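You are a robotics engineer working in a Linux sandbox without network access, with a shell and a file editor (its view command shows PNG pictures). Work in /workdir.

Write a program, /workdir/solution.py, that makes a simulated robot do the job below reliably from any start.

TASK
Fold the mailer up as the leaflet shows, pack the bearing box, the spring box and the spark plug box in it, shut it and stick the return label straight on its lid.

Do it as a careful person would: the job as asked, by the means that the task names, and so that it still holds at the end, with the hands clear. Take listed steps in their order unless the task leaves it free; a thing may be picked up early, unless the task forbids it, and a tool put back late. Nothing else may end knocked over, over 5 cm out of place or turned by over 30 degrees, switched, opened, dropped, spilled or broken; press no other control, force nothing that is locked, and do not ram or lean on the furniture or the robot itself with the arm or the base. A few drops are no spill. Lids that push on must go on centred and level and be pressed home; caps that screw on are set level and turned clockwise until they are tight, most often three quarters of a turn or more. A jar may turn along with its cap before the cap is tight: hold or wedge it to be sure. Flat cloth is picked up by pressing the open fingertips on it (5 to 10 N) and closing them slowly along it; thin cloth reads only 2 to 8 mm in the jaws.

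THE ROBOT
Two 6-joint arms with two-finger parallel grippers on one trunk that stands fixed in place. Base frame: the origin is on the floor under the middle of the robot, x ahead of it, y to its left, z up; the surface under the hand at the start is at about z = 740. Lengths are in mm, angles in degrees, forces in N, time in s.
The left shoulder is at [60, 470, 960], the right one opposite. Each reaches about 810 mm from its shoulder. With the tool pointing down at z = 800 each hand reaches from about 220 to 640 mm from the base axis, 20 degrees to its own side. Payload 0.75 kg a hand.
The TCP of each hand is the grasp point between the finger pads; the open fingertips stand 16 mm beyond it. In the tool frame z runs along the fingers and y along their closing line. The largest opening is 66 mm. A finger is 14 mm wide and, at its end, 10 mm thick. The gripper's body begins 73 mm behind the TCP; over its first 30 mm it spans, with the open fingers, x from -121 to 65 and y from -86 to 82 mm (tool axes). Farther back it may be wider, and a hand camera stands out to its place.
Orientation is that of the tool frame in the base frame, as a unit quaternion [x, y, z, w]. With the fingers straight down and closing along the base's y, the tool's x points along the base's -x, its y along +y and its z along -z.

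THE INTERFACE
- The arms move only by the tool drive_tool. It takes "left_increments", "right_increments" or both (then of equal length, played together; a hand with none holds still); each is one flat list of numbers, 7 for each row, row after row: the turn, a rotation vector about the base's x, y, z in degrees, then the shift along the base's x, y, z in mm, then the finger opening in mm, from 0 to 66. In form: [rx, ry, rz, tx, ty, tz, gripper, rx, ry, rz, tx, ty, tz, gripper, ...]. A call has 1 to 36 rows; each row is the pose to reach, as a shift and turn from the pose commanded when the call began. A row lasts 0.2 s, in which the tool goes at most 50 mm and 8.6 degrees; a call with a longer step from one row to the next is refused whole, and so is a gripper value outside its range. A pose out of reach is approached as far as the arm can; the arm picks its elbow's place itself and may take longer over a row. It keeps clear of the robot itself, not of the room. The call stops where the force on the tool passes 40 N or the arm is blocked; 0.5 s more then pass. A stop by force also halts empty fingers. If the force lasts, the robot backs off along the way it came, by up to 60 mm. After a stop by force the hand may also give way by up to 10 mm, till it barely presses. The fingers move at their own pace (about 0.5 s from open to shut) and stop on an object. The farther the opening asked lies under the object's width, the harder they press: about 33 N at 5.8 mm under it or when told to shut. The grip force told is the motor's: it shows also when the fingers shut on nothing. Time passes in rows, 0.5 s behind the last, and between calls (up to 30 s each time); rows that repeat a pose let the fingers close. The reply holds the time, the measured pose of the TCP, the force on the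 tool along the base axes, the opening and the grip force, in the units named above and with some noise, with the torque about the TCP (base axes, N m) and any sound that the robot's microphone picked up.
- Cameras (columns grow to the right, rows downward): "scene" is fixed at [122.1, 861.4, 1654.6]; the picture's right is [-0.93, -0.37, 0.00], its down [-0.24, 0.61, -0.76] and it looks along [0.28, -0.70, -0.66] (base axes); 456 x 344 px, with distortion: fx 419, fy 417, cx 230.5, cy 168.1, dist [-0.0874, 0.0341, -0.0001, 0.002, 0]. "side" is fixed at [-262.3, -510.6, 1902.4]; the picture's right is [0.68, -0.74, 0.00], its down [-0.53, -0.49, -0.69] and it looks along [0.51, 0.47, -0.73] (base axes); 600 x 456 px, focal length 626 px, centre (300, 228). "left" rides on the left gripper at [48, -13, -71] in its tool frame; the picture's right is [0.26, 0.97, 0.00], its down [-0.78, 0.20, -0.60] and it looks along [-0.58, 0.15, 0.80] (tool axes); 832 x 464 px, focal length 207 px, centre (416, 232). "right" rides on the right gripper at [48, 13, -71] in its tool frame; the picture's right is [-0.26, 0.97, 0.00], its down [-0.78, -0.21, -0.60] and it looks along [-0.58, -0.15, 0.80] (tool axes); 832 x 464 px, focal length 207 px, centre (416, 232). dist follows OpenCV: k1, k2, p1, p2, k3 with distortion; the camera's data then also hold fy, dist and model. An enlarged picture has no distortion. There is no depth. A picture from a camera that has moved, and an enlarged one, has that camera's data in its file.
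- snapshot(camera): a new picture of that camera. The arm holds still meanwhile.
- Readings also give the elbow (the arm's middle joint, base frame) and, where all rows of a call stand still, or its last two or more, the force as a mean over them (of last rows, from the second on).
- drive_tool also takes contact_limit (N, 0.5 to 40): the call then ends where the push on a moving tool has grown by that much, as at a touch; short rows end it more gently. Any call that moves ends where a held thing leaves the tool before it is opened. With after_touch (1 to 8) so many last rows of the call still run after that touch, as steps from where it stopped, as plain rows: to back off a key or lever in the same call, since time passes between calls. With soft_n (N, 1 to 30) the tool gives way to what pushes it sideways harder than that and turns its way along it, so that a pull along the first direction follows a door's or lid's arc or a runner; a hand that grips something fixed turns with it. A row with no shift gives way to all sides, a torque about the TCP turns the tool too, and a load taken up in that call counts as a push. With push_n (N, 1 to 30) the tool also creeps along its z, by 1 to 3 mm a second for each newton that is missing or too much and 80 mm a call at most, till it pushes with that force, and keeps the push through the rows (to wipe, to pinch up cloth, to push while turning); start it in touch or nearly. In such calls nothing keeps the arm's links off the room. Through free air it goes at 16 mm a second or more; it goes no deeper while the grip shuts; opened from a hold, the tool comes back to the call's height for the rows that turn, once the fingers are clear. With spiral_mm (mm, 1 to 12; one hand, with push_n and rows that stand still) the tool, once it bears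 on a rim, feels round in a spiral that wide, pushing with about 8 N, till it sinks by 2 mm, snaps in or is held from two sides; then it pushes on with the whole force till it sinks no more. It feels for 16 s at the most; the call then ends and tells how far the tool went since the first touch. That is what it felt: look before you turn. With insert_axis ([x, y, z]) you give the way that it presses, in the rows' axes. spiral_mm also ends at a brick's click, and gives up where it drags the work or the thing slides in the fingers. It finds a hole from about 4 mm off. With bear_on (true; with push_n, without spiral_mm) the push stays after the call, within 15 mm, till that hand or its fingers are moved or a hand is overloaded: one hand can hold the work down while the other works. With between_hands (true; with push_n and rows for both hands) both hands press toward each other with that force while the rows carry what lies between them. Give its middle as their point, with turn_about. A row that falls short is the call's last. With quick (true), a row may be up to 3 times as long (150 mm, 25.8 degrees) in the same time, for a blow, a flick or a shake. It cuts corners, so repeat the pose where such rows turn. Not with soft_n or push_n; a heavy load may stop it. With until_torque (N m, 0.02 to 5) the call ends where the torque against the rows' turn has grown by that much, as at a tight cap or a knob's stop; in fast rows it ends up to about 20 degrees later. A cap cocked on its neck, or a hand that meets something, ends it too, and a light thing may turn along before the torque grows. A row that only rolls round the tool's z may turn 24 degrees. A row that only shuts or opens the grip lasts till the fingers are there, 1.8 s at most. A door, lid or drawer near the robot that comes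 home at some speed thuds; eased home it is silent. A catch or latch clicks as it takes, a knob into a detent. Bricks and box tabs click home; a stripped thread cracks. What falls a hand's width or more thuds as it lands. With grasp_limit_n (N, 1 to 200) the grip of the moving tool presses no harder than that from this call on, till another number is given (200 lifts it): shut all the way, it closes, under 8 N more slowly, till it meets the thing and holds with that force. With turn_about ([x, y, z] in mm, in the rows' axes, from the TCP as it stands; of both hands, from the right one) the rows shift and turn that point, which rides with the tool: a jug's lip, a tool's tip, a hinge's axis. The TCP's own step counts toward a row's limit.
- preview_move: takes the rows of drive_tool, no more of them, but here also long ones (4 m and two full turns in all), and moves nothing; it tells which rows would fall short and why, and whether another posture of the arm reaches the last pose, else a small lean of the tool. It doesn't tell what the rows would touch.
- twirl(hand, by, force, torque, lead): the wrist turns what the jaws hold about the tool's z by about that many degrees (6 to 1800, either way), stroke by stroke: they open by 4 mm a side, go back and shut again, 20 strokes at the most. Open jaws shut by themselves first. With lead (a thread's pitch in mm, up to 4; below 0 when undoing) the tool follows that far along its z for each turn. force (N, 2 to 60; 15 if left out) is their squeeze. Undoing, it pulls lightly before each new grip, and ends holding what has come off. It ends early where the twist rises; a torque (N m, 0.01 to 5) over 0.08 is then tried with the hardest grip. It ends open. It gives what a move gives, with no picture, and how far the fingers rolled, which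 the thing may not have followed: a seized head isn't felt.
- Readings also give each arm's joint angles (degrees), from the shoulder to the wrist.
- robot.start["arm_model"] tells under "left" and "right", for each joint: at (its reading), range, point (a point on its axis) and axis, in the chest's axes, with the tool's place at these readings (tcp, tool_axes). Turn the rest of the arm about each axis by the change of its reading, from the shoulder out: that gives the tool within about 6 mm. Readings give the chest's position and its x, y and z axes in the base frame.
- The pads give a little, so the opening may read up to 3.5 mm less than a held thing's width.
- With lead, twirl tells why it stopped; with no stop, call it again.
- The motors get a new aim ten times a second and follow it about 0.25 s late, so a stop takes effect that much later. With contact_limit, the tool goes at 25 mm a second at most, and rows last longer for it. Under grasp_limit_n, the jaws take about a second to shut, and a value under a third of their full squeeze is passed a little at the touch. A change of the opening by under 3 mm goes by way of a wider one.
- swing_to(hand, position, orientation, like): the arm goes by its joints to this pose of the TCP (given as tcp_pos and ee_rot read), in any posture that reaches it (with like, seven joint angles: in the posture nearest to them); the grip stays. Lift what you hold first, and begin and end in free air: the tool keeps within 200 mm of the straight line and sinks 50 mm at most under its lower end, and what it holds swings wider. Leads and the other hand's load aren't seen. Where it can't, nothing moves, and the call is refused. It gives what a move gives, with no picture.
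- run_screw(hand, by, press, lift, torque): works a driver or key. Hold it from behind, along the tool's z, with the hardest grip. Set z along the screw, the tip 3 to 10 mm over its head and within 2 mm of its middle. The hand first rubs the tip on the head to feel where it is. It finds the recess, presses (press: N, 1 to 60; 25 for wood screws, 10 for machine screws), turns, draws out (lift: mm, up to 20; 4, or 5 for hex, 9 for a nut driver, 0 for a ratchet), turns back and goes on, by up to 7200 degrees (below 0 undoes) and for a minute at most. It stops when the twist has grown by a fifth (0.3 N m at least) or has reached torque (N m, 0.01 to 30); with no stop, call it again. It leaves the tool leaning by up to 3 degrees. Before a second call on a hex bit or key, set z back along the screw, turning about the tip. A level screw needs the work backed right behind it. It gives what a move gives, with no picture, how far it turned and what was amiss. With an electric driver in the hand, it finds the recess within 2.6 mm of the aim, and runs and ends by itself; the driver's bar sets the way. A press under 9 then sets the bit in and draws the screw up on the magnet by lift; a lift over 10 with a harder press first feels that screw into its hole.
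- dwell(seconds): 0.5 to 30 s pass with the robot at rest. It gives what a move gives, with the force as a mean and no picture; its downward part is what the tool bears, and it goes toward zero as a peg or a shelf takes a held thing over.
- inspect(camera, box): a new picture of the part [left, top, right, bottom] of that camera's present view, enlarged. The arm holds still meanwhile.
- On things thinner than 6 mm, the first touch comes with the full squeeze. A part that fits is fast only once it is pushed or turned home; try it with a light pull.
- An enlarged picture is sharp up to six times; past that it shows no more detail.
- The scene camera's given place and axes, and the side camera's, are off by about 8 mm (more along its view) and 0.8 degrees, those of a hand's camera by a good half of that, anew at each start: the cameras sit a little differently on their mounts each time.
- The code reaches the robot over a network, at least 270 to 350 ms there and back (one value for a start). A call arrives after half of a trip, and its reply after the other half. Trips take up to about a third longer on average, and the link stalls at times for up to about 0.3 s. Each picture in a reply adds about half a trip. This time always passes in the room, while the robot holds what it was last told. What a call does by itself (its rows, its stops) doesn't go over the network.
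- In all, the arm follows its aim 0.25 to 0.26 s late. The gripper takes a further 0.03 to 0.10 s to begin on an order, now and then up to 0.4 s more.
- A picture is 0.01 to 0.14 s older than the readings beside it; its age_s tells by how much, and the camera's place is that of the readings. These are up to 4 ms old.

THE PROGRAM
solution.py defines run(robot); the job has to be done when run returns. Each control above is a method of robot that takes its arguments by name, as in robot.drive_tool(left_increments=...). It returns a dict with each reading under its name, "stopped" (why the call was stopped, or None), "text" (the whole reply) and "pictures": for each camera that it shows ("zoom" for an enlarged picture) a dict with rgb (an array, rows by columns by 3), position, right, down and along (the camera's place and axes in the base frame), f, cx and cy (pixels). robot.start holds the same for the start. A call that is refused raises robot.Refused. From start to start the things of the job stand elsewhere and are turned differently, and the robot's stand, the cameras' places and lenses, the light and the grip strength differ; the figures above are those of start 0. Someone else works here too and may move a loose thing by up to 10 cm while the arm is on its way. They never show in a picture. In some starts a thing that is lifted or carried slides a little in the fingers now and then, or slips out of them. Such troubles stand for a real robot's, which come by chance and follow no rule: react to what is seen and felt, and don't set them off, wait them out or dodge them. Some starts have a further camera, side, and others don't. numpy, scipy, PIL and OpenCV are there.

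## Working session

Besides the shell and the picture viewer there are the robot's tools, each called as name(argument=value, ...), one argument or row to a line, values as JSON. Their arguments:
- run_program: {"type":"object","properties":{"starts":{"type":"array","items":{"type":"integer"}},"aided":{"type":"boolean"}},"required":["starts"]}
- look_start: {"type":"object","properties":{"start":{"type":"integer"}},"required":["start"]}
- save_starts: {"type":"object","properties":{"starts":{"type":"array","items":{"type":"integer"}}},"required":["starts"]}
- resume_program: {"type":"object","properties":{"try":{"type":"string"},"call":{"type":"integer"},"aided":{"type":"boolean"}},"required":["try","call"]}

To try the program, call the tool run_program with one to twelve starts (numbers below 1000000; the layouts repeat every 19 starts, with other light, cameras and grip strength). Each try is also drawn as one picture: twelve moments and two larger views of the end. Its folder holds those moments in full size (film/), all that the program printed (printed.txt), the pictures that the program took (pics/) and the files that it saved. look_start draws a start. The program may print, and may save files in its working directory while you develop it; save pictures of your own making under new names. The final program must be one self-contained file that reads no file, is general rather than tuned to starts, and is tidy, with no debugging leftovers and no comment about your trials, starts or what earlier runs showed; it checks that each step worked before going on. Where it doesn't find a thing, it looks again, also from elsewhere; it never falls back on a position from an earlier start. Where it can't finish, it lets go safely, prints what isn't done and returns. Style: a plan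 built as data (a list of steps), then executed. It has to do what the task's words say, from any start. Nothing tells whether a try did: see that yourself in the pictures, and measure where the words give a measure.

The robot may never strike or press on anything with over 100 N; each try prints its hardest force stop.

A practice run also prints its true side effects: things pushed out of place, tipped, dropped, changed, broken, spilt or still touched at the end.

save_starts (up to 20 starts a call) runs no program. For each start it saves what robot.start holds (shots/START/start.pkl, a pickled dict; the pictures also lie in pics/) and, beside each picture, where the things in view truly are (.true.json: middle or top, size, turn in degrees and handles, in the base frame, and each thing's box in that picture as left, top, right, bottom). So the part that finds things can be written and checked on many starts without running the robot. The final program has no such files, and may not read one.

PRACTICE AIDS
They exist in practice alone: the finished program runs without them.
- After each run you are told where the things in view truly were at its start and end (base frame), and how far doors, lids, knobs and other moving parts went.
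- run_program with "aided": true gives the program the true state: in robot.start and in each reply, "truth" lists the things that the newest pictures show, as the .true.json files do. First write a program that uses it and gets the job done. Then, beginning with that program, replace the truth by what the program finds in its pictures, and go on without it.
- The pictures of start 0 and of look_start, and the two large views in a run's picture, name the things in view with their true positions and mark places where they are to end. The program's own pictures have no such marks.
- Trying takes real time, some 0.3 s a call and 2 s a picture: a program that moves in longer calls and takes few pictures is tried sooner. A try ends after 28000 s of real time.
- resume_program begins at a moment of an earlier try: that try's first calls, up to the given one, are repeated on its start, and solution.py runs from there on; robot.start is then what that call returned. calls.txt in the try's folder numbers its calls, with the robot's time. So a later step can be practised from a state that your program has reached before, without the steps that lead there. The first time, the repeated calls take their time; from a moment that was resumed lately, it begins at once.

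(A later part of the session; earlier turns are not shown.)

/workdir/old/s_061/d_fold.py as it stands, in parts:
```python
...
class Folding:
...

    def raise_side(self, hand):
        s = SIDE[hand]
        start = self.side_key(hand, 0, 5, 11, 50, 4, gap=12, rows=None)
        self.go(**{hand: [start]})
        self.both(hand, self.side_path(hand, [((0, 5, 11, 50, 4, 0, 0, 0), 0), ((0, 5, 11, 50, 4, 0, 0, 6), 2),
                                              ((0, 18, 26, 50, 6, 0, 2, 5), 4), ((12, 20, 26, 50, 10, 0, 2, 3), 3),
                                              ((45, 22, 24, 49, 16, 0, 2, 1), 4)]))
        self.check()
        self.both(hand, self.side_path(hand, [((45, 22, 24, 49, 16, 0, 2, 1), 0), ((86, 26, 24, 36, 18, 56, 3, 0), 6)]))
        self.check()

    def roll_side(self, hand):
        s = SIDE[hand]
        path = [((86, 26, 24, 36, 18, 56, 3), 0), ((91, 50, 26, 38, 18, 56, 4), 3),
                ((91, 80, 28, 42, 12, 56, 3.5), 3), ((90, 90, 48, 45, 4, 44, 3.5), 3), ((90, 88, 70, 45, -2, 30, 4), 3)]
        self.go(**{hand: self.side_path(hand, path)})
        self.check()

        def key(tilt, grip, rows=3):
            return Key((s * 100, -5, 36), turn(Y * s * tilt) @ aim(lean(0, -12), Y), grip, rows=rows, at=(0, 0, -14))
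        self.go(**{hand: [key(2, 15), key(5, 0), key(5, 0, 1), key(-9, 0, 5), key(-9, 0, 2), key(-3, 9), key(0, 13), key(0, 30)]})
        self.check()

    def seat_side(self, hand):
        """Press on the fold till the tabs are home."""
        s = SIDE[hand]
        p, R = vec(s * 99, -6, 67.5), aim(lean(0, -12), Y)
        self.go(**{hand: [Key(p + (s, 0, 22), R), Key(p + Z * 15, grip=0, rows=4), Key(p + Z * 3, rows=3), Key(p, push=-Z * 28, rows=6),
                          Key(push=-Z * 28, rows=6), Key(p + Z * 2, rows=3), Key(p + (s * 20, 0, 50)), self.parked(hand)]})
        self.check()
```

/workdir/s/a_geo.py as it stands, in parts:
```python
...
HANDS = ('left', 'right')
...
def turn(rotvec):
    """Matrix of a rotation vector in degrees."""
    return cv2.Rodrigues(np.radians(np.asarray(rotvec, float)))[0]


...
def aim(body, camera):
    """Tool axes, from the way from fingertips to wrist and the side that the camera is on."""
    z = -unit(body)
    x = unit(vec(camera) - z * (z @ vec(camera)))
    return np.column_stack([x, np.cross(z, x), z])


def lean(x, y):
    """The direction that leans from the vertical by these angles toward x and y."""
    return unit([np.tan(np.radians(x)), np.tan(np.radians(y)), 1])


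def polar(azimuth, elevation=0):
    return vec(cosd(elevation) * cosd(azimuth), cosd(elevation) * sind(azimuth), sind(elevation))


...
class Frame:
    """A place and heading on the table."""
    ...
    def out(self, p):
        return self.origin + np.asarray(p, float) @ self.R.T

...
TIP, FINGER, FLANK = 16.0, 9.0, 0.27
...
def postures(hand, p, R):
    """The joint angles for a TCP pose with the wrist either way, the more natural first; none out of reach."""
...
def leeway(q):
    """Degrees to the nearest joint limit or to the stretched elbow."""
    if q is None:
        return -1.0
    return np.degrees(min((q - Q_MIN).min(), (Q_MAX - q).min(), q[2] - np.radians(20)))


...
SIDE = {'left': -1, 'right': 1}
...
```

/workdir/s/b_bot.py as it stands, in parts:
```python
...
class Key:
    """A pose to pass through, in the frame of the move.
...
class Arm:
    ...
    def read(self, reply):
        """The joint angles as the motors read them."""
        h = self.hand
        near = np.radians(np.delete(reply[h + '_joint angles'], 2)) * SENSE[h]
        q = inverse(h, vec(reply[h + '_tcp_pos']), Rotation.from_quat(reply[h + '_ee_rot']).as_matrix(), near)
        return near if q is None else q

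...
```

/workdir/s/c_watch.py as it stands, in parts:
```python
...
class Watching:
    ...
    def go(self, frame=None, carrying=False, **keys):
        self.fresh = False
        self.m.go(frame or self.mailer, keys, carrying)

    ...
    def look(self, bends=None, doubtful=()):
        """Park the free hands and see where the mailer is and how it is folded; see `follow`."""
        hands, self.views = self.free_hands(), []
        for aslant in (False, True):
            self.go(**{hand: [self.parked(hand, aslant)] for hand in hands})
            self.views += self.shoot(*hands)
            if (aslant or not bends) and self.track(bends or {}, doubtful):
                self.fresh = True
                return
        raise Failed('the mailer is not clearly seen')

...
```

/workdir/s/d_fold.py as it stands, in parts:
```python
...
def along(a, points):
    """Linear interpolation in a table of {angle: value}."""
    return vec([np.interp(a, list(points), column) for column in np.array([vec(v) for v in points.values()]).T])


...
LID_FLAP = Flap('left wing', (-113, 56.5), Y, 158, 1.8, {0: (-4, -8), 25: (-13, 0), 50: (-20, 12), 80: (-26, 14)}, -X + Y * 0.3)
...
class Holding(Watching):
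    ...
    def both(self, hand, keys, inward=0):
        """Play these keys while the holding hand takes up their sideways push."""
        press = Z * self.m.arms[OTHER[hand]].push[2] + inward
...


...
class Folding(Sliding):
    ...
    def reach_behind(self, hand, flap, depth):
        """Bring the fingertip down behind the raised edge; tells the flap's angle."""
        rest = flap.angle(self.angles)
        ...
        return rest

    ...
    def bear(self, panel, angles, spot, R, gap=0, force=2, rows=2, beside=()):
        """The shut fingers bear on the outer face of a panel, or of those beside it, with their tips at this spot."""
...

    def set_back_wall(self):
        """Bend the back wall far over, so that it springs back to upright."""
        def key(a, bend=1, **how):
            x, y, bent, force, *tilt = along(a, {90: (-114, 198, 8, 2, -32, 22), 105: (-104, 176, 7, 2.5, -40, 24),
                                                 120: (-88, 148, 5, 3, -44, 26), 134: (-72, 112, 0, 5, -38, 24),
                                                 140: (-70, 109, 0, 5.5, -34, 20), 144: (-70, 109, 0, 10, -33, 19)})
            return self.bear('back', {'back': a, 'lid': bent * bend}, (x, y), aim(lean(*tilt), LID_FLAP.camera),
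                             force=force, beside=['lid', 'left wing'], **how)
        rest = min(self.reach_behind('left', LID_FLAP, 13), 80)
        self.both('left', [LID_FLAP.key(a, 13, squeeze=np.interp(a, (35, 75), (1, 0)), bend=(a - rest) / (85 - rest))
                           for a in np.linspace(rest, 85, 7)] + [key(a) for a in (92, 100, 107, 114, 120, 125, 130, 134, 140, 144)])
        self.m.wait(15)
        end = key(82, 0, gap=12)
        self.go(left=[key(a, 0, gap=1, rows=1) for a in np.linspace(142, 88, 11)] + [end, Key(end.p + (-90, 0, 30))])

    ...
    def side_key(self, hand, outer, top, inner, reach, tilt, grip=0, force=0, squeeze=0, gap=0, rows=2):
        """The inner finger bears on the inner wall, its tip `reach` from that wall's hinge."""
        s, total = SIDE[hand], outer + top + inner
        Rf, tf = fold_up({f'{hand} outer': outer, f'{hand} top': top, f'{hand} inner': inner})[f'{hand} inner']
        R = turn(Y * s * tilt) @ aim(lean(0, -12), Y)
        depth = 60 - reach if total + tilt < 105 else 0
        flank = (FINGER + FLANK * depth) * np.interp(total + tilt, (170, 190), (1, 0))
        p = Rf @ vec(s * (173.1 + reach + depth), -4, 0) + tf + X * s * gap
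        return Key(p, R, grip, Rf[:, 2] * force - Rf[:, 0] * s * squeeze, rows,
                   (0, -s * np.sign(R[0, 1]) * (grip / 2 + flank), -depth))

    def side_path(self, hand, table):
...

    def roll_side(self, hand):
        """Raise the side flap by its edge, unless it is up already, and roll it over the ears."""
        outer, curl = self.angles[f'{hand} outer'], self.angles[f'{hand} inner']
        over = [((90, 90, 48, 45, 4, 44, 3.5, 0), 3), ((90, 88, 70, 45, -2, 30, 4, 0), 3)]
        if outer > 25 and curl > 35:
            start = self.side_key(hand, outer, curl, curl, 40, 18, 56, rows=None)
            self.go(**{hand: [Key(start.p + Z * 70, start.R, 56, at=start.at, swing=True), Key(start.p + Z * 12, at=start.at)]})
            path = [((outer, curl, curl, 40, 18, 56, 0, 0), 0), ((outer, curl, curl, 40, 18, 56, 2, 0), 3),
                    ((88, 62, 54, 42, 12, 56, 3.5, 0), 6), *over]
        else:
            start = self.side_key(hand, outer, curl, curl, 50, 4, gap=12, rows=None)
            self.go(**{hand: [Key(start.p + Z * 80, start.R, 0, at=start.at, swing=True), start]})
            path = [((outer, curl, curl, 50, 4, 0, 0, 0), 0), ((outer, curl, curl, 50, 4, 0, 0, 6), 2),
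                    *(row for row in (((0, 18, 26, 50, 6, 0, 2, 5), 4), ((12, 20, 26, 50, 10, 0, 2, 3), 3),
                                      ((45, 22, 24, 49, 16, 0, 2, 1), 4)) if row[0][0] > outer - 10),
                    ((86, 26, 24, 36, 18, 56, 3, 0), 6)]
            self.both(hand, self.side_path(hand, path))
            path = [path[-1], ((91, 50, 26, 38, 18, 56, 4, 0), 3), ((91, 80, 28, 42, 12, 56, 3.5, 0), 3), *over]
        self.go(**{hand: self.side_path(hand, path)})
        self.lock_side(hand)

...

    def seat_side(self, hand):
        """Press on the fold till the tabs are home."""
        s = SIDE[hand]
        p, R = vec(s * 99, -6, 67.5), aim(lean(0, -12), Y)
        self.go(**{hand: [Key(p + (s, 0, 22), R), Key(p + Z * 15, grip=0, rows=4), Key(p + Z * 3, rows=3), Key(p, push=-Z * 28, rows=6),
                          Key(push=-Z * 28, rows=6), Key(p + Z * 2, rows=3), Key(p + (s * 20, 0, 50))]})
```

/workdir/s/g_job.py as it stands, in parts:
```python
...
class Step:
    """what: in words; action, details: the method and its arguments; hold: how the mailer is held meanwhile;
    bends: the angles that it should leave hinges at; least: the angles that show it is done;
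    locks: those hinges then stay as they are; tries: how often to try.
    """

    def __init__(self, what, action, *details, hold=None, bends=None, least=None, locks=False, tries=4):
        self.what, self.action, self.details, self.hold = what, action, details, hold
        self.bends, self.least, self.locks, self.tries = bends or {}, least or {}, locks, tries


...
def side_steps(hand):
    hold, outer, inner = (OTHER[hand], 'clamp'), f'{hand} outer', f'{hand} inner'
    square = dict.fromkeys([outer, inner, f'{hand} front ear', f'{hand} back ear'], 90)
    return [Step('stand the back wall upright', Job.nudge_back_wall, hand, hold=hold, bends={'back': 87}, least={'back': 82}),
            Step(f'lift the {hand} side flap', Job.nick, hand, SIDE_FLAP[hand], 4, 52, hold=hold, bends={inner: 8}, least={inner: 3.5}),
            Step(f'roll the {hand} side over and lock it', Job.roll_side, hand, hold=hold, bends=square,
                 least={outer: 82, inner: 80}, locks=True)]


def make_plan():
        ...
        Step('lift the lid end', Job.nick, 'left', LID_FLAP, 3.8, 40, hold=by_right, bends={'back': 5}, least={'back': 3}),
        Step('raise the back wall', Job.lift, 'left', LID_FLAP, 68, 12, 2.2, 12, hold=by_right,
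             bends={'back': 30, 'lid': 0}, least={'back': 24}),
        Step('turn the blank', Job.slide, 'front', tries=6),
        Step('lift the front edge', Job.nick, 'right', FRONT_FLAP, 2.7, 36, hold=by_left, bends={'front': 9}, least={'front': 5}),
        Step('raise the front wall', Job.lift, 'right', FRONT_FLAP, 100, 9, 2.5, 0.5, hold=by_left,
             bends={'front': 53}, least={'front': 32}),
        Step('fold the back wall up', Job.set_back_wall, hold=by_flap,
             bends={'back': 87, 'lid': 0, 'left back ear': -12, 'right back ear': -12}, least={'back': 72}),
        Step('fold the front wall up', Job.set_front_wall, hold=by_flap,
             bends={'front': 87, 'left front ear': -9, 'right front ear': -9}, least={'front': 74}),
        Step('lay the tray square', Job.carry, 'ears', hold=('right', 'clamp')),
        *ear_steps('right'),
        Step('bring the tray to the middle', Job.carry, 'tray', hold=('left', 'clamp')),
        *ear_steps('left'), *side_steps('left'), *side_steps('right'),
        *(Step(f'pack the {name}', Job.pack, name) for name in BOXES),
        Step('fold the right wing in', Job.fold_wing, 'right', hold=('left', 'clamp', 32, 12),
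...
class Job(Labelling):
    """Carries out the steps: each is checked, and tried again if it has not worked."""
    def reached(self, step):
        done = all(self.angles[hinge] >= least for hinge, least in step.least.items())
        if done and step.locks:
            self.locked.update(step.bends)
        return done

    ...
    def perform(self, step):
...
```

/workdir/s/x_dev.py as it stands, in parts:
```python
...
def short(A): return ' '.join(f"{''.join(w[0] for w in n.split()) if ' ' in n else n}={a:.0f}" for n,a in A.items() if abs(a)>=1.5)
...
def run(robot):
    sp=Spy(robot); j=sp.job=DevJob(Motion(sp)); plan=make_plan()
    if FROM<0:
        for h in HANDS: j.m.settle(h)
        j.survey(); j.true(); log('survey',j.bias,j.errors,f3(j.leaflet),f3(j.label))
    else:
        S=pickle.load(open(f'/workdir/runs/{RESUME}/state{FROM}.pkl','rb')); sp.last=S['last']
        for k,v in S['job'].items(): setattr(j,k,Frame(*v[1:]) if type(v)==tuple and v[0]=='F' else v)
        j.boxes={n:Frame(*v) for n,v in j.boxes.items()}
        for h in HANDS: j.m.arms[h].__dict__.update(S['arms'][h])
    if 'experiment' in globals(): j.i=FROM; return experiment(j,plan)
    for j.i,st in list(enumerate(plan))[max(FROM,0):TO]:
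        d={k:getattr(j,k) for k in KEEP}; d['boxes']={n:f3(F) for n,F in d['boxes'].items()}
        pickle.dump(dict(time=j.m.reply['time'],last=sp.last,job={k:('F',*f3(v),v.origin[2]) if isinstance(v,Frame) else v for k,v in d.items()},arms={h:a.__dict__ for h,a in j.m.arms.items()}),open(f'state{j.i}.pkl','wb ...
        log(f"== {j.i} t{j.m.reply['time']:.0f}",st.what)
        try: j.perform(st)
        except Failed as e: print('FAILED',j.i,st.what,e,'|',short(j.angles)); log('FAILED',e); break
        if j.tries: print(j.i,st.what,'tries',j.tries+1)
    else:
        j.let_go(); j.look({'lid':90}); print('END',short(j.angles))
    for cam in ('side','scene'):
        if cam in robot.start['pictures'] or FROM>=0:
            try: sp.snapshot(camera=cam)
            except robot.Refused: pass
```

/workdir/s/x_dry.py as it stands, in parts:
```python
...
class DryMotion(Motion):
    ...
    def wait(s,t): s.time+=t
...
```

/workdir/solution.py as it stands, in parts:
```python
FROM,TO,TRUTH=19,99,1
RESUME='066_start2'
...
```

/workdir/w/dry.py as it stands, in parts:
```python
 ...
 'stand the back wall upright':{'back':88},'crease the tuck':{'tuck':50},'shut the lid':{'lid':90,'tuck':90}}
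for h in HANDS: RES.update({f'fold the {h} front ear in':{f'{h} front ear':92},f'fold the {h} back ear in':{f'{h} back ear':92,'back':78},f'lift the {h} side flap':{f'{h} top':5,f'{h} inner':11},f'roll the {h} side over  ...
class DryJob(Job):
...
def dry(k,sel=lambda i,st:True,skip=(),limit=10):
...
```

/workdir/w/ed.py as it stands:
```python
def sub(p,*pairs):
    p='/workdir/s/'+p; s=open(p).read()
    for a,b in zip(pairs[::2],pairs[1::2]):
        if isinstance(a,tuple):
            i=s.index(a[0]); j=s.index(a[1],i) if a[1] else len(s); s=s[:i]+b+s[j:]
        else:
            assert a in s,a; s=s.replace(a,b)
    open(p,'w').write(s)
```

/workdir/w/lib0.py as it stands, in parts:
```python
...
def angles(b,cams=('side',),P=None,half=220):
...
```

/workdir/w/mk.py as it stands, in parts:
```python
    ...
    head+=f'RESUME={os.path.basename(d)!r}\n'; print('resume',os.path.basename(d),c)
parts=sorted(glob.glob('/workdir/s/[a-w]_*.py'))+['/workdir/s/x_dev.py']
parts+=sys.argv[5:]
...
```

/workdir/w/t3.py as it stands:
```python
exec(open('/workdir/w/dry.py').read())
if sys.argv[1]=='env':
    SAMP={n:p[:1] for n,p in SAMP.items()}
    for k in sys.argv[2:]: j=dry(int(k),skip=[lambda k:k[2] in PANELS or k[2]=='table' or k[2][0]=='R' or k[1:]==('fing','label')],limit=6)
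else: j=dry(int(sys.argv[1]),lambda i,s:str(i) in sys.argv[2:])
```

```bash
cd /workdir && python3 - <<'E'
exec(open('w/ed.py').read())
sub('x_dev.py',"f'/workdir/runs/{RESUME}/state{FROM}.pkl'","f'/workdir/runs/{RESUME[:3]}_{os.getcwd().split(\"_\")[-1]}/state{FROM}.pkl'")
E
python3 w/mk.py 19 99 1 066_start8 w/e1.py
```

```text
resume 066_start8 267
```

resume_program(
  try="066_start8",
  call=267,
  aided=true,
)

```text
start 8: the program ran to its end; ended at 915 s after 45 calls; force stops 0; side effects: return box front is still touched; picture: runs/067_start8/film.png
truly, at the start (base frame, mm): mailer middle [330.0, 39.0, 741.0], turned -86.0 degrees; bearing box middle [405.0, 373.0, 749.0], turned -7.0 degrees; mailer inside top [334.0, 39.0, 743.0], turned -86.0 degrees; spring box middle [446.0, 529.0, 749.0], turned 155.0 degrees; spark plug box middle [294.0, 346.0, 751.0], turned 39.0 degrees; return label middle [451.0, -312.0, 815.0], turned -82.0 degrees; mailer front wall middle [243.0, 32.0, 741.0], turned to -0.0 degrees (shut 90.0, open 0.0); mailer right front ear middle [253.0, -92.0, 741.0], turned to -0.0 degrees (shut 90.0, open 0.0); mailer right outer wall middle [341.0, -96.0, 741.0], turned to -0.0 degrees (shut 90.0, open 0.0); mailer back wall middle [418.0, 46.0, 741.0], turned to -0.0 degrees (shut 90.0, open 0.0); mailer right wall top middle [343.0, -130.0, 741.0], turned to 0.0 degrees (shut 90.0, open 0.0); mailer right back ear middle [426.0, -79.0, 741.0], turned to 0.0 degrees (shut 90.0, open 0.0); mailer left front ear middle [234.0, 157.0, 741.0], turned to -0.0 degrees (shut 90.0, open 0.0); mailer right inner wall middle [346.0, -165.0, 741.0], turned to 0.0 degrees (shut 90.0, open 0.0); mailer left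 outer wall middle [320.0, 174.0, 741.0], turned to -0.0 degrees (shut 90.0, open 0.0); mailer left back ear middle [407.0, 170.0, 741.0], turned to 0.0 degrees (shut 90.0, open 0.0)
truly, at the end (base frame, mm): mailer middle [366.0, 29.0, 741.0], turned -91.0 degrees; bearing box middle [405.0, 373.0, 749.0], turned -7.0 degrees; mailer inside top [370.0, 29.0, 743.0], turned -91.0 degrees; spring box middle [446.0, 529.0, 749.0], turned 155.0 degrees; spark plug box middle [317.0, 415.0, 751.0], turned 91.0 degrees; return label middle [451.0, -312.0, 815.0], turned -82.0 degrees; mailer right front ear middle [334.0, -70.0, 772.0], turned to 90.9 degrees (shut 90.0, open 0.0); mailer front wall middle [310.0, 30.0, 773.0], turned to 90.1 degrees (shut 90.0, open 0.0); mailer left inner wall middle [367.0, 144.0, 806.0], turned to 79.1 degrees (shut 90.0, open 0.0); mailer left lid wing middle [431.0, 144.0, 860.0], turned to 0.9 degrees (shut 90.0, open 0.0); mailer left wall top middle [368.0, 173.0, 793.0], turned to 33.1 degrees (shut 90.0, open 0.0); mailer right back ear middle [399.0, -73.0, 773.0], turned to 85.5 degrees (shut 90.0, open 0.0); mailer left front ear middle [336.0, 130.0, 772.0], turned to 89.2 degrees (shut 90.0, open 0.0); mailer left outer wall middle [368.0, 153.0, 766.0], turned to 50.1 degrees (shut 90.0, open 0.0); mailer right outer wall middle [365.0, -106.0, 742.0], turned to 0.5 degrees (shut 90.0, open 0.0); mailer left back ear middle [401.0, 129.0, 773.0], turned to 89.6 degrees (shut 90.0, open 0.0)
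truly, parts that move: mailer front wall turns from 90 (shut) to 0 (open) degrees: -0 at the start, -0 to 145.3 on the way, 90.1 at the end; mailer right front ear turns from 90 (shut) to 0 (open) degrees: -0 at the start, -20.3 to 152.7 on the way, 90.9 at the end; mailer right outer wall turns from 90 (shut) to 0 (open) degrees: -0 at the start, -0 to 0.6 on the way, 0.5 at the end; mailer back wall turns from 90 (shut) to 0 (open) degrees: -0 at the start, -0 to 147.2 on the way, 85.4 at the end; mailer right wall top turns from 90 (shut) to 0 (open) degrees: 0 at the start, -0.2 to 0 on the way, -0.2 at the end; mailer right back ear turns from 90 (shut) to 0 (open) degrees: 0 at the start, -26.6 to 143.9 on the way, 85.5 at the end; mailer left front ear turns from 90 (shut) to 0 (open) degrees: -0 at the start, -7.8 to 152.2 on the way, 89.2 at the end; mailer right inner wall turns from 90 (shut) to 0 (open) degrees: 0 at the start, 0 to 0.2 on the way, 0.1 at the end
start b=86.7 li=12.9 lo=0.5 lt=3.0 rbe=85.6 l[-254.    -1.3    8.9] g0.0 F[1.2 2.3 2.8]
(np.float64(0.7628237360710144), np.float64(7.357918328606877), np.float64(7.357918328606877)) b=86.7 li=12.9 lo=0.5 lt=3.0 rbe=85.6 l[-238.4   -2.2    8.1] g0.0 F[-3.1 -2.6  2.6]
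(0, 18, 26) b=85.7 li=26.2 lo=1.6 lt=11.0 rbe=85.6 l[-227.4   -2.9   30.8] g0.0 F[-4.4 -0.9 -4.1]
(12, 20, 26) b=85.4 lbe=95.1 li=28.0 lo=12.6 lt=12.7 rbe=85.6 l[-214.2   -2.9   54.8] g0.0 F[-2.2 -0.9 -5.9]
(45, 22, 24) lbe=95.1 li=31.5 lo=44.1 lt=15.5 rbe=85.6 l[-159.9   -3.    99.1] g0.0 F[-1.6  0.3 -4. ]
(86, 26, 24) lbe=95.1 li=52.1 lo=75.7 lt=18.3 rbe=85.6 l[-113.1   -3.5   86.8] g56.4 F[-4.1 -3.4  3.5]
(91, 50, 26) lbe=95.1 li=67.3 lo=88.5 lt=18.5 rbe=85.6 l[-89.5  -3.2  68.2] g56.2 F[-4.6 -3.9  3.7]
(91, 80, 28) lbe=95.1 li=99.7 lo=90.4 lt=18.7 rbe=85.5 l[-84.   -3.1  44.6] g56.4 F[-5.3 -4.9  2.5]
(90, 90, 48) lbe=89.2 li=125.5 lo=87.9 lt=16.5 rbe=85.5 l[-87.1  -2.5  28.5] g44.2 F[-4.7 -3.7  2.6]
(90, 88, 70) lbe=89.9 li=136.4 lo=90.4 lt=19.8 rbe=85.5 l[-92.2  -3.5  24.4] g30.5 F[-3.  -5.1  3.6]
(12, 30) lbe=89.9 li=136.4 lo=90.3 lt=18.6 rbe=85.5 l[-92.2  -3.   23. ] g30.1 F[ 6.6  4.2 -3.5]
(12, 0, 5) lbe=90.0 li=129.6 lo=90.4 lt=37.4 rbe=85.5 l[-94.3  -2.4  22.4] g17.1 F[8.1 3.7 0.4]
(5, 0) lbe=90.0 li=124.6 lo=90.5 lt=49.7 rbe=85.5 l[-96.9  -2.9  22. ] g11.7 F[-1.6 -3.2  1.9]
(0, 0) lbe=90.0 li=122.2 lo=90.5 lt=56.8 rbe=85.5 l[-98.6  -2.5  21.5] g8.6 F[-6.2 -6.2  2.4]
(-8, 0) lbe=90.0 li=120.0 lo=90.4 lt=59.5 rbe=85.5 l[-100.7   -1.4   22.4] g12.7 F[-7.8 -4.3  0.3]
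(-16, 0) lbe=90.0 li=119.5 lo=90.4 lt=60.1 rbe=85.5 l[-103.     0.2   24.6] g18.5 F[-10.1  -5.6   5.5]
(0, 13) lbe=90.0 li=122.8 lo=90.4 lt=50.9 rbe=85.5 l[-95.6  -1.3  24.8] g13.6 F[ 7.7  4.7 -2.5]
(0, 30) lbe=89.7 li=118.1 lo=89.6 lt=47.1 rbe=85.5 l[-97.8  -0.3  24.5] g30.2 F[ 5.8  4.1 -1.9]
seat lbe=89.6 li=79.1 lo=50.1 lt=33.1 rbe=85.5 l[-117.    -6.3  118.5] g0.0 F[ 5.7  5.2 -2.8]
```

resume_program(
  try="066_start2",
  call=275,
  aided=true,
)

```text
start 2: the program ran to its end; ended at 900 s after 45 calls; force stops 0; side effects: return box front is still touched; picture: runs/068_start2/film.png
truly, at the start (base frame, mm): mailer middle [342.0, -66.0, 741.0], turned -107.0 degrees; bearing box middle [541.0, 364.0, 749.0], turned -149.0 degrees; mailer inside top [346.0, -67.0, 743.0], turned -107.0 degrees; spring box middle [575.0, 189.0, 749.0], turned -44.0 degrees; spark plug box middle [460.0, 235.0, 751.0], turned 104.0 degrees; return label middle [635.0, -400.0, 815.0], turned -129.0 degrees; mailer right outer wall middle [303.0, -195.0, 741.0], turned to -0.0 degrees (shut 90.0, open 0.0); mailer back wall middle [426.0, -91.0, 741.0], turned to -0.0 degrees (shut 90.0, open 0.0); mailer right back ear middle [389.0, -210.0, 741.0], turned to 0.0 degrees (shut 90.0, open 0.0); mailer front wall middle [258.0, -41.0, 741.0], turned to 0.0 degrees (shut 90.0, open 0.0); mailer right wall top middle [293.0, -229.0, 741.0], turned to 0.0 degrees (shut 90.0, open 0.0); mailer right front ear middle [223.0, -161.0, 741.0], turned to -0.0 degrees (shut 90.0, open 0.0); mailer left front ear middle [294.0, 79.0, 741.0], turned to -0.0 degrees (shut 90.0, open 0.0); mailer left inner wall middle [400.0, 130.0, 741.0], turned to 0.0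 degrees (shut 90.0, open 0.0); mailer left wall top middle [390.0, 97.0, 741.0], turned to 0.0 degrees (shut 90.0, open 0.0); mailer right inner wall middle [284.0, -261.0, 741.0], turned to 0.0 degrees (shut 90.0, open 0.0)
truly, at the end (base frame, mm): mailer middle [367.0, 24.0, 741.0], turned -92.0 degrees; bearing box middle [541.0, 364.0, 749.0], turned -149.0 degrees; mailer inside top [371.0, 24.0, 743.0], turned -92.0 degrees; spring box middle [391.0, 387.0, 749.0], turned -90.0 degrees; spark plug box middle [516.0, 463.0, 751.0], turned 45.0 degrees; return label middle [635.0, -400.0, 815.0], turned -129.0 degrees; mailer front wall middle [311.0, 26.0, 773.0], turned to 90.4 degrees (shut 90.0, open 0.0); mailer right front ear middle [333.0, -75.0, 771.0], turned to 90.7 degrees (shut 90.0, open 0.0); mailer left inner wall middle [370.0, 138.0, 806.0], turned to 80.3 degrees (shut 90.0, open 0.0); mailer left lid wing middle [432.0, 138.0, 860.0], turned to 1.0 degrees (shut 90.0, open 0.0); mailer left wall top middle [371.0, 168.0, 794.0], turned to 33.1 degrees (shut 90.0, open 0.0); mailer right back ear middle [397.0, -76.0, 773.0], turned to 91.2 degrees (shut 90.0, open 0.0); mailer left front ear middle [338.0, 124.0, 771.0], turned to 91.2 degrees (shut 90.0, open 0.0); mailer left outer wall middle [370.0, 147.0, 766.0], turned to 50.7 degrees (shut 90.0, open 0.0); mailer left back ear middle [403.0, 122.0, 773.0], turned to 92.7 degrees (shut 90.0, open 0.0); mailer right outer wall middle [363.0, -111.0, 742.0], turned to 0.7 degrees (shut 90.0, open 0.0)
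truly, parts that move: mailer right outer wall turns from 90 (shut) to 0 (open) degrees: -0 at the start, -0 to 0.9 on the way, 0.7 at the end; mailer back wall turns from 90 (shut) to 0 (open) degrees: -0 at the start, -0 to 148.8 on the way, 87.3 at the end; mailer right back ear turns from 90 (shut) to 0 (open) degrees: 0 at the start, -30.5 to 152.9 on the way, 91.2 at the end; mailer front wall turns from 90 (shut) to 0 (open) degrees: 0 at the start, 0 to 143.9 on the way, 90.4 at the end; mailer right wall top turns from 90 (shut) to 0 (open) degrees: 0 at the start, -0.3 to 0 on the way, -0.1 at the end; mailer right front ear turns from 90 (shut) to 0 (open) degrees: -0 at the start, -16.4 to 152.1 on the way, 90.7 at the end; mailer left front ear turns from 90 (shut) to 0 (open) degrees: -0 at the start, -16.4 to 153.9 on the way, 91.2 at the end; mailer left inner wall turns from 90 (shut) to 0 (open) degrees: 0 at the start, 0 to 137.9 on the way, 80.3 at the end
start b=88.0 li=15.3 lo=0.7 lt=1.6 rbe=91.2 l[-256.4   -1.1    4.8] g0.0 F[1.1 1.1 2. ]
(np.float64(-0.058631555467017454), np.float64(6.85975137292326), np.float64(6.85975137292326)) b=87.8 li=15.5 lo=0.4 lt=1.6 rbe=91.2 l[-238.    -2.2    4. ] g0.0 F[-3.9 -1.9  2.8]
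(0, 18, 26) b=87.2 lbe=96.4 li=27.7 lo=5.7 lt=8.4 rbe=91.2 l[-225.6   -3.    32.9] g0.0 F[-2.9  0.1 -3.7]
(12, 20, 26) b=87.1 lbe=96.4 li=29.2 lo=15.9 lt=9.7 rbe=91.2 l[-212.5   -2.5   56.3] g0.0 F[-0.4  1.3 -3.5]
(45, 22, 24) lbe=96.4 li=33.2 lo=47.3 lt=12.1 rbe=91.2 l[-158.1   -3.9   99. ] g0.0 F[-1.9  1.4 -2.6]
(86, 26, 24) lbe=96.4 li=50.3 lo=80.4 lt=16.0 rbe=91.2 l[-113.1   -3.8   86.9] g56.5 F[-4.8 -4.4  4. ]
(91, 50, 26) lbe=96.4 li=70.7 lo=90.4 lt=19.4 rbe=91.2 l[-89.7  -3.4  66.8] g56.5 F[-5.2 -3.5  4.4]
(91, 80, 28) b=87.1 lbe=96.4 li=101.3 lo=90.4 lt=17.2 rbe=91.2 l[-85.   -3.9  46.1] g56.6 F[-4.9 -4.1  3.1]
(90, 90, 48) b=87.3 lbe=89.3 li=128.0 lo=88.3 lt=15.2 rbe=91.2 l[-88.1  -3.8  28.5] g44.5 F[-3.  -4.1  2.6]
(90, 88, 70) b=87.3 lbe=90.1 li=137.2 lo=90.4 lt=18.5 rbe=91.2 l[-91.6  -3.2  24.4] g30.8 F[-2.2 -4.2  2.9]
(12, 30) lbe=90.0 li=137.9 lo=90.4 lt=16.0 rbe=91.2 l[-91.6  -2.2  24.5] g30.4 F[ 8.   3.9 -4.4]
(12, 0, 5) lbe=90.1 li=129.6 lo=90.5 lt=38.0 rbe=91.2 l[-95.3  -1.4  24. ] g16.9 F[ 4.9  3.1 -1. ]
(5, 0) lbe=90.0 li=124.6 lo=90.5 lt=50.9 rbe=91.2 l[-98.3  -1.8  23. ] g10.7 F[-3.7 -4.2  2.8]
(0, 0) lbe=89.9 li=121.6 lo=90.5 lt=57.9 rbe=91.2 l[-99.8  -2.   22.8] g8.2 F[-6.5 -1.9 -0.3]
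(-8, 0) lbe=90.0 li=119.9 lo=90.4 lt=59.6 rbe=91.2 l[-101.9    0.2   24.4] g13.1 F[-7.9 -2.9  2.2]
(-16, 0) lbe=90.0 li=119.3 lo=90.4 lt=60.3 rbe=91.2 l[-103.6    0.8   26.5] g19.2 F[-9.7 -3.7  4.1]
(0, 13) lbe=90.0 li=121.9 lo=90.3 lt=52.3 rbe=91.2 l[-97.1  -1.2  25. ] g12.9 F[ 6.3  5.6 -3.2]
(0, 30) lbe=89.7 li=116.6 lo=89.4 lt=46.9 rbe=91.2 l[-97.2  -1.7  25.1] g30.3 F[ 3.6  1.9 -3.5]
seat lbe=92.7 li=80.3 lo=50.7 lt=33.1 rbe=91.2 l[-118.9   -7.8  118.3] g0.0 F[ 5.8  4.1 -2.7]
```

```bash
cd /workdir && cat > /tmp/e.py <<'E'
exec(open('w/ed.py').read())
sub('d_fold.py',
('''    def roll_side(self, hand):''','''    def seat_side'''),
'''    def raise_side(self, hand):
        """Stand the side flap up by its edge, and let it spring back part of the way."""
        outer, curl = self.angles[f'{hand} outer'], self.angles[f'{hand} inner']
        start = self.side_key(hand, outer, curl, curl, 50, 4, gap=12, rows=None)
        self.go(**{hand: [Key(start.p + Z * 80, start.R, 0, at=start.at, swing=True), start]})
        rising = [((2, 12, 26, 50, 6, 0, 2, 5), 4), ((13, 13, 28, 50, 10, 0, 2, 3), 3), ((45, 15, 32, 50, 16, 0, 2, 1), 4),
                  ((88, 17, 36, 52, 16, 0, 2, 0), 6)]
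        self.both(hand, self.side_path(hand, [((outer, curl, curl, 50, 4, 0, 0, 0), 0), ((outer, curl, curl, 50, 4, 0, 0, 6), 2),
                                              *(row for row in rising if row[0][0] > outer - 10)]))
        self.m.wait(4)
        end = self.side_key(hand, 44, 8, 20, 50, 16, gap=14)
        self.both(hand, self.side_path(hand, [rising[-1], ((44, 8, 20, 50, 16, 0, 0, 0), 8)]) + [end, Key(end.p + Z * 40, at=end.at)])

    def roll_side(self, hand):
        """Roll the side over the ears. The push begins close to the narrow top, so that the hinge under it creases first."""
        s, outer, curl = SIDE[hand], self.angles[f'{hand} outer'], self.angles[f'{hand} inner']
        top, inner = curl * 0.7, curl * 1.3
        start = self.side_key(hand, outer, top, inner, 12, 20, 56)
        self.go(**{hand: [Key(start.p + (s * 14, 0, 70), start.R, 56, at=start.at, swing=True), Key(start.p + (s * 10, 0, 8), at=start.at)]})
        path = [((outer, top, inner, 12, 20, 56, 0, 0), 0), ((outer, top, inner, 12, 20, 56, 3, 0), 3),
                ((90, top + 8, inner + 4, 12, 20, 56, 6, -1), 6), ((91, 64, inner + 8, 12, 16, 56, 11, -2), 5),
                ((91, 97, min(inner + 8, 56), 13, 8, 56, 12, -2), 5)]
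        self.both(hand, self.side_path(hand, path))
        self.m.wait(4)
        self.go(**{hand: self.side_path(hand, [path[-1], ((90, 96, 54, 32, 4, 44, 5, 0), 4), ((90, 90, 68, 45, -2, 30, 4, 0), 3)])})
        self.lock_side(hand)

    def lock_side(self, hand):
        """Pinch the double wall and rock the jaws, which draws the inner wall down, till its tabs click home."""
        s = SIDE[hand]

        def key(tilt, grip, rows):
            return Key((s * 99, -5, 36), turn(Y * s * tilt) @ aim(lean(0, -12), Y), grip, rows=rows, at=(0, 0, -14))
        for tilt in (7, 10, 13):
            self.go(**{hand: [key(tilt, 24, 3), key(tilt, 0, 5), key(tilt, 0, 1), key(-4 - tilt, 0, 7), key(-4 - tilt, 0, 2)]})
            if 'click' in self.m.heard:
                break
        self.go(**{hand: [key(0, 12, 3), key(0, 30, 3)]})
        self.seat_side(hand)

''',
('''        def key(a, bend=1, **how):''','''        rest = min(self.reach_behind('left', LID_FLAP'''),
'''        def key(a, bend=1, **how):
            x, y, bent, force, *tilt = along(a, {90: (-114, 198, 8, 2, -32, 22), 105: (-104, 176, 7, 2.5, -40, 24),
                                                 120: (-88, 148, 5, 3, -44, 26), 134: (-72, 112, 0, 5, -38, 24),
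                                                 140: (-70, 109, 0, 5.5, -34, 20), 144: (-70, 109, 0, 10 + 2 * self.tries, -33, 19)})
            push = self.bear('back', {'back': a, 'lid': bent * bend}, (x, y), aim(lean(*tilt), LID_FLAP.camera),
                             force=force, beside=['lid', 'left wing'], **how)
            push.push -= Z * bend * np.interp(a, (110, 144), (0, 4))
            return push
''')
sub('c_watch.py',"if (aslant or not bends) and self.track","if (aslant or not bends and len(hands) > 1) and self.track")
sub('g_job.py',
"            Step(f'roll the {hand} side over","            Step(f'raise the {hand} side', Job.raise_side, hand, hold=hold, bends={outer: 48, inner: 14}, least={outer: 32}),\n            Step(f'roll the {hand} side over",
"least={'back': 72}),","least={'back': 84}, slack=6),",
"bends={'back': 87}, least={'back': 82}),","bends={'back': 87},\n                 least={'back': 83}, slack=5),",
"the angles that show it is done;\n    locks:","the angles that show it is done;\n    slack: how much less will do after two tries; locks:",
"least=None, locks=False, tries=4):","least=None, slack=0, locks=False, tries=4):",
"self.bends, self.least, self.locks, self.tries = bends or {}, least or {}, locks, tries","self.bends, self.least, self.slack, self.locks, self.tries = bends or {}, least or {}, slack, locks, tries",
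"self.angles[hinge] >= least for","self.angles[hinge] >= least - step.slack * (self.tries > 1) for")
E
python3 /tmp/e.py; cat > w/e1.py <<'E'
def experiment(j,plan):
    j.look(); j.tries=0
    def path(hand,table):
        if j.fine:
            for i in range(len(table)-2): j.both(hand,Job.side_path(j,hand,table[i:i+2]))
            table=table[-2:]
        return Job.side_path(j,hand,table)
    j.side_path=path; pr=j.probe; j.probe=lambda t,o,p:pr('',f'{o} top,{o} inner,{o} outer')
    for j.i in range(19,25):
        st=plan[j.i]; print(st.what); j.fine=st.action==Job.roll_side; st.tries=2 if j.fine else 3
        if j.fine:
            def act(j,hand):
                j.spy=hand; Job.roll_side(j,hand)
            st.action=act
        j.perform(st); print(short(j.angles))
E
sed -i "s/j.probe=lambda t,o,p:pr/j.probe=lambda t,o,p=0:pr/" w/e1.py; python3 - <<'E'
exec(open('/workdir/w/ed.py').read())
E
sed -i "s/f'lift the {h} side flap':/f'raise the {h} side':{},f'lift the {h} side flap':/" w/dry.py; python3 w/t3.py 8 9 19 20 23 24; python3 w/mk.py 19 99 1 066_start8 w/e1.py
```

```text
8 9 fold the back wall up | l.fing/lwing=-7#42@16 l.fing/lid=-1#42@24 l.fing/back=0#42@28 l.fing/tuck=4#42@4 l.fing/lback ear=9#42@30
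8 19 raise the left side | r.fing/front=-5#99@18 l.fing/linner=-2#98@2
roll the left side over and lock it: the left hand cannot go straight to [370. 136. 799.]
8 20 FAILED roll the left side over and lock it the left hand cannot go straight to [370. 136. 799.]
resume 066_start8 267
```

```bash
cd /workdir && cat > /tmp/t.py <<'E'
exec(open('/workdir/w/dry.py').read())
j=DryJob(8)
for hand in HANDS:
 for M in (Frame(370,20,-92),Frame(370,80,-92),Frame(378,20,-88)):
  print(hand,M.origin)
  for row in ((48,10,18,12,20,56),(90,18,22,12,20,56),(91,64,26,12,16,56),(91,97,26,13,8,56),(90,90,68,45,-2,30),(90,90,68,45,-17,30),(48,10,18,12,14,56)):
    k=j.side_key(hand,*row); R=M.R@k.R; p=M.out(k.p)-R@k.at
    print(row,[np.degrees(q).round().astype(int).tolist() for q in postures(hand,p-R[:,2]*TIP,R)][:1],[round(leeway(q)) for q in postures(hand,p-R[:,2]*TIP,R)])
E
python3 /tmp/t.py | head -32
```

```text
left [370.  20. 740.]
(48, 10, 18, 12, 20, 56) [[-33, 18, 124, 148, -20, -4]] [27, -1]
(90, 18, 22, 12, 20, 56) [[-43, 20, 117, -18, 23, 152]] [23, 13]
(91, 64, 26, 12, 16, 56) [[-46, 23, 111, -6, 26, 139]] [36, 1]
(91, 97, 26, 13, 8, 56) [[-49, 26, 106, 6, 34, 127]] [44, 1]
(90, 90, 68, 45, -2, 30) [[-54, 35, 96, 15, 44, 118]] [35, 10]
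(90, 90, 68, 45, -17, 30) [[-58, 43, 82, 22, 64, 115]] [27, 17]
(48, 10, 18, 12, 14, 56) [[-35, 18, 122, -13, 23, 156]] [19, 8]
left [370.  80. 740.]
(48, 10, 18, 12, 20, 56) [[-23, 15, 130, -41, 21, -166]] [9, 36]
(90, 18, 22, 12, 20, 56) [[-35, 14, 125, -27, 21, 169]] [6, 22]
(91, 64, 26, 12, 16, 56) [[-39, 17, 121, -13, 23, 152]] [23, 8]
(91, 97, 26, 13, 8, 56) [[-43, 20, 117, 4, 29, 135]] [40, -1]
(90, 90, 68, 45, -2, 30) [[-49, 29, 108, 17, 37, 120]] [41, 12]
(90, 90, 68, 45, -17, 30) [[-54, 35, 97, 24, 56, 115]] [35, 19]
(48, 10, 18, 12, 14, 56) [[-26, 14, 129, 159, -22, -7]] [16, 2]
left [378.  20. 740.]
(48, 10, 18, 12, 20, 56) [[-34, 17, 126, -29, 17, 168]] [7, 24]
(90, 18, 22, 12, 20, 56) [[-44, 19, 117, -13, 22, 144]] [31, 8]
(91, 64, 26, 12, 16, 56) [[-47, 23, 111, -3, 26, 131]] [44, -2]
(91, 97, 26, 13, 8, 56) [[-50, 26, 106, 8, 35, 121]] [44, 3]
(90, 90, 68, 45, -2, 30) [[-54, 36, 95, 16, 46, 114]] [34, 11]
(90, 90, 68, 45, -17, 30) [[-58, 44, 80, 21, 66, 112]] [26, 16]
(48, 10, 18, 12, 14, 56) [[-36, 17, 124, -9, 22, 148]] [27, 4]
right [370.  20. 740.]
(48, 10, 18, 12, 20, 56) [[40, 19, 122, 21, 17, -154]] [21, 16]
(90, 18, 22, 12, 20, 56) [[49, 22, 111, 7, 23, -133]] [42, 2]
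(91, 64, 26, 12, 16, 56) [[52, 26, 105, -1, 29, -124]] [44, -4]
(91, 97, 26, 13, 8, 56) [[54, 30, 99, -9, 38, -117]] [40, 4]
(90, 90, 68, 45, -2, 30) [[58, 40, 86, -15, 50, -112]] [30, 10]
(90, 90, 68, 45, -17, 30) [[61, 49, 69, -19, 72, -112]] [21, 14]
(48, 10, 18, 12, 14, 56) [[42, 19, 119, 4, 23, -137]] [38, -1]
```

```bash
cd /workdir && python3 - <<'E'
exec(open('w/ed.py').read())
sub('d_fold.py',"        R = turn(Y * s * tilt) @ aim(lean(0, -12), Y)\n        depth","        R = turn(Y * s * tilt) @ aim(lean(0, -12), polar(90 - s * 0.8 * max(tilt, 0)))\n        depth",
"12, 20, 56","12, 17, 56")
E
cat > /tmp/t.py <<'E'
exec(open('/workdir/w/dry.py').read())
j=DryJob(8)
for hand in HANDS:
 for M in [Frame(x,y,a) for x in (360,380) for y in(10,90) for a in (-96,-87)]:
  L=[]
  for row,dz in (((0,8,8,50,4,0),80),((45,15,32,50,16,0),0),((88,17,36,52,16,0),0),((44,8,20,50,16,0),40),((44,10,18,12,17,56),70),((44,10,18,12,17,56),0),((90,18,22,12,17,56),0),((91,64,26,12,16,56),0),((90,90,68,45,-17,30),0)):
    k=j.side_key(hand,*row); R=M.R@k.R; p=M.out(k.p)-R@k.at+Z*dz
    Q=postures(hand,p-R[:,2]*TIP,R); q=[q for q in Q if q[4]>0][0]; L.append(np.degrees(q[3:]).round().astype(int).tolist()); 
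  print(hand,f3:=np.r_[M.origin[:2],M.yaw],str(L).replace(', ',','))
E
python3 /tmp/t.py
```

```text
left [360.  10. -96.] [[4,35,144],[-11,31,139],[-4,36,123],[-11,37,141],[-16,33,148],[-25,21,158],[-12,26,135],[-8,27,130],[22,64,117]]
left [360.  10. -87.] [[10,34,125],[-2,28,118],[3,35,106],[-4,34,122],[-8,29,128],[-15,15,136],[-1,23,113],[2,25,110],[20,67,109]]
left [360.  90. -96.] [[0,32,159],[-19,30,156],[-10,31,136],[-17,37,157],[-23,34,166],[-37,21,-178],[-22,23,154],[-18,22,148],[26,53,117]]
left [360.  90. -87.] [[5,30,141],[-11,26,137],[-2,29,118],[-11,33,139],[-18,29,149],[-36,14,169],[-12,19,132],[-7,19,126],[23,56,109]]
left [380.  10. -96.] [[3,36,146],[-12,33,141],[-5,38,126],[-12,39,143],[-17,35,150],[-25,23,159],[-13,28,137],[-9,28,133],[22,65,120]]
left [380.  10. -87.] [[9,35,128],[-4,30,122],[1,36,110],[-5,35,125],[-9,30,131],[-16,17,139],[-3,25,117],[0,26,113],[20,68,112]]
left [380.  90. -96.] [[-1,33,161],[-19,31,158],[-11,33,139],[-18,38,159],[-23,35,167],[-35,23,-179],[-22,25,156],[-18,24,150],[26,54,120]]
left [380.  90. -87.] [[5,31,144],[-12,27,140],[-4,31,121],[-12,34,142],[-18,30,151],[-34,16,168],[-14,21,136],[-9,21,130],[23,57,112]]
right [360.  10. -96.] [[-12,36,-116],[-2,29,-107],[-6,37,-99],[-1,34,-111],[2,29,-115],[4,15,-118],[-4,25,-102],[-6,27,-100],[-19,72,-107]]
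right [360.  10. -87.] [[-7,36,-134],[7,31,-129],[1,37,-115],[7,36,-131],[12,32,-138],[20,19,-146],[7,26,-124],[4,27,-120],[-21,68,-115]]
right [360.  90. -96.] [[-13,42,-108],[-6,36,-98],[-7,46,-94],[-5,39,-101],[-4,33,-102],[-5,21,-100],[-7,33,-93],[-8,35,-93],[-17,90,-109]]
right [360.  90. -87.] [[-9,42,-125],[2,36,-117],[-2,46,-108],[3,41,-119],[6,35,-123],[8,24,-126],[1,33,-113],[-1,35,-111],[-19,85,-117]]
right [380.  10. -96.] [[-11,36,-119],[-1,30,-111],[-4,38,-102],[1,35,-115],[4,30,-119],[7,16,-122],[-2,26,-106],[-4,28,-104],[-19,73,-109]]
right [380.  10. -87.] [[-6,37,-137],[8,32,-131],[2,39,-118],[8,38,-134],[13,33,-140],[20,21,-148],[8,28,-127],[5,29,-124],[-21,69,-117]]
right [380.  90. -96.] [[-12,43,-111],[-5,37,-101],[-6,48,-96],[-4,40,-104],[-2,34,-106],[-3,22,-105],[-6,34,-97],[-7,36,-96],[-17,93,-112]]
right [380.  90. -87.] [[-8,43,-128],[3,38,-120],[-1,48,-111],[4,42,-122],[7,36,-126],[9,26,-129],[2,35,-115],[0,37,-114],[-19,88,-120]]
```

```bash
cd /workdir && python3 - <<'E'
exec(open('w/ed.py').read())
sub('d_fold.py',"polar(90 - s * 0.8 * max(tilt, 0))","polar(90 - s * np.interp(reach, (13, 32), (16, 0)))",
"inner, 12, 17, 56","inner, 12, 9, 56","12, 17, 56","12, 14, 56","12, 16, 56","12, 14, 56")
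E
sed -i 's/12,17,56),70/12,9,56),70/; s/(44,10,18,12,17,56)/(44,10,18,12,9,56)/; s/12,17,56/12,14,56/; s/12,16,56/12,14,56/' /tmp/t.py; python3 /tmp/t.py | sed -n '3,4p;7,8p'; python3 w/t3.py 6 19 20 23 24; python3 w/mk.py 19 99 1 066_start8 w/e1.py
```

```text
left [360.  90. -96.] [[0,32,163],[-19,30,169],[-10,31,149],[-17,37,171],[-7,37,148],[-11,23,153],[-13,25,143],[-12,24,139],[26,53,117]]
left [360.  90. -87.] [[5,30,145],[-11,26,150],[-2,30,131],[-11,33,153],[-1,35,130],[-2,19,131],[-4,22,121],[-2,21,117],[23,56,109]]
left [380.  90. -96.] [[-1,33,165],[-19,32,171],[-11,33,152],[-18,39,172],[-8,38,150],[-11,25,154],[-14,27,145],[-13,25,141],[26,54,120]]
left [380.  90. -87.] [[4,31,147],[-13,27,153],[-4,31,135],[-12,34,156],[-2,36,133],[-4,21,134],[-5,23,125],[-4,23,121],[23,57,112]]
6 19 raise the left side | r.fing/front=-5#105@0 l.fing/linner=-2#105@2 l.joint/limit=8#106@16
6 20 roll the left side over and lock it | l.fing/louter=-10#112@17 l.fing/ltop=-10#112@17 l.fing/linner=-10#112@10 l.fing/lfront ear=-10#112@16 r.fing/front=-5#109@0 l.fing/lback ear=-1#112@10
6 23 raise the right side | l.fing/front=-5#126@0 r.fing/rinner=-2#127@2 l.fing/ltop=9#128@18 l.fing/linner=9#128@18
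6 24 roll the right side over and lock it | r.fing/router=-10#134@16 r.fing/rtop=-10#134@16 r.fing/rinner=-10#134@8 r.fing/rfront ear=-10#134@16 l.fing/front=-5#131@0 r.fing/rback ear=-1#134@10 l.fing/ltop=9#132@36
6 time 1385 drags 1 staged 2 [[355, 80], [355, 80], [370, 125], [370, 75]]
resume 066_start8 267
```

```bash
cd /workdir && python3 - <<'E'
exec(open('w/ed.py').read())
sub('d_fold.py',"np.interp(reach, (13, 32), (16, 0))","np.interp(total, (45, 70, 210, 240), (0, 15, 15, 0))")
E
python3 w/mk.py 19 99 1 066_start8 w/e1.py
```

```text
resume 066_start8 267
```

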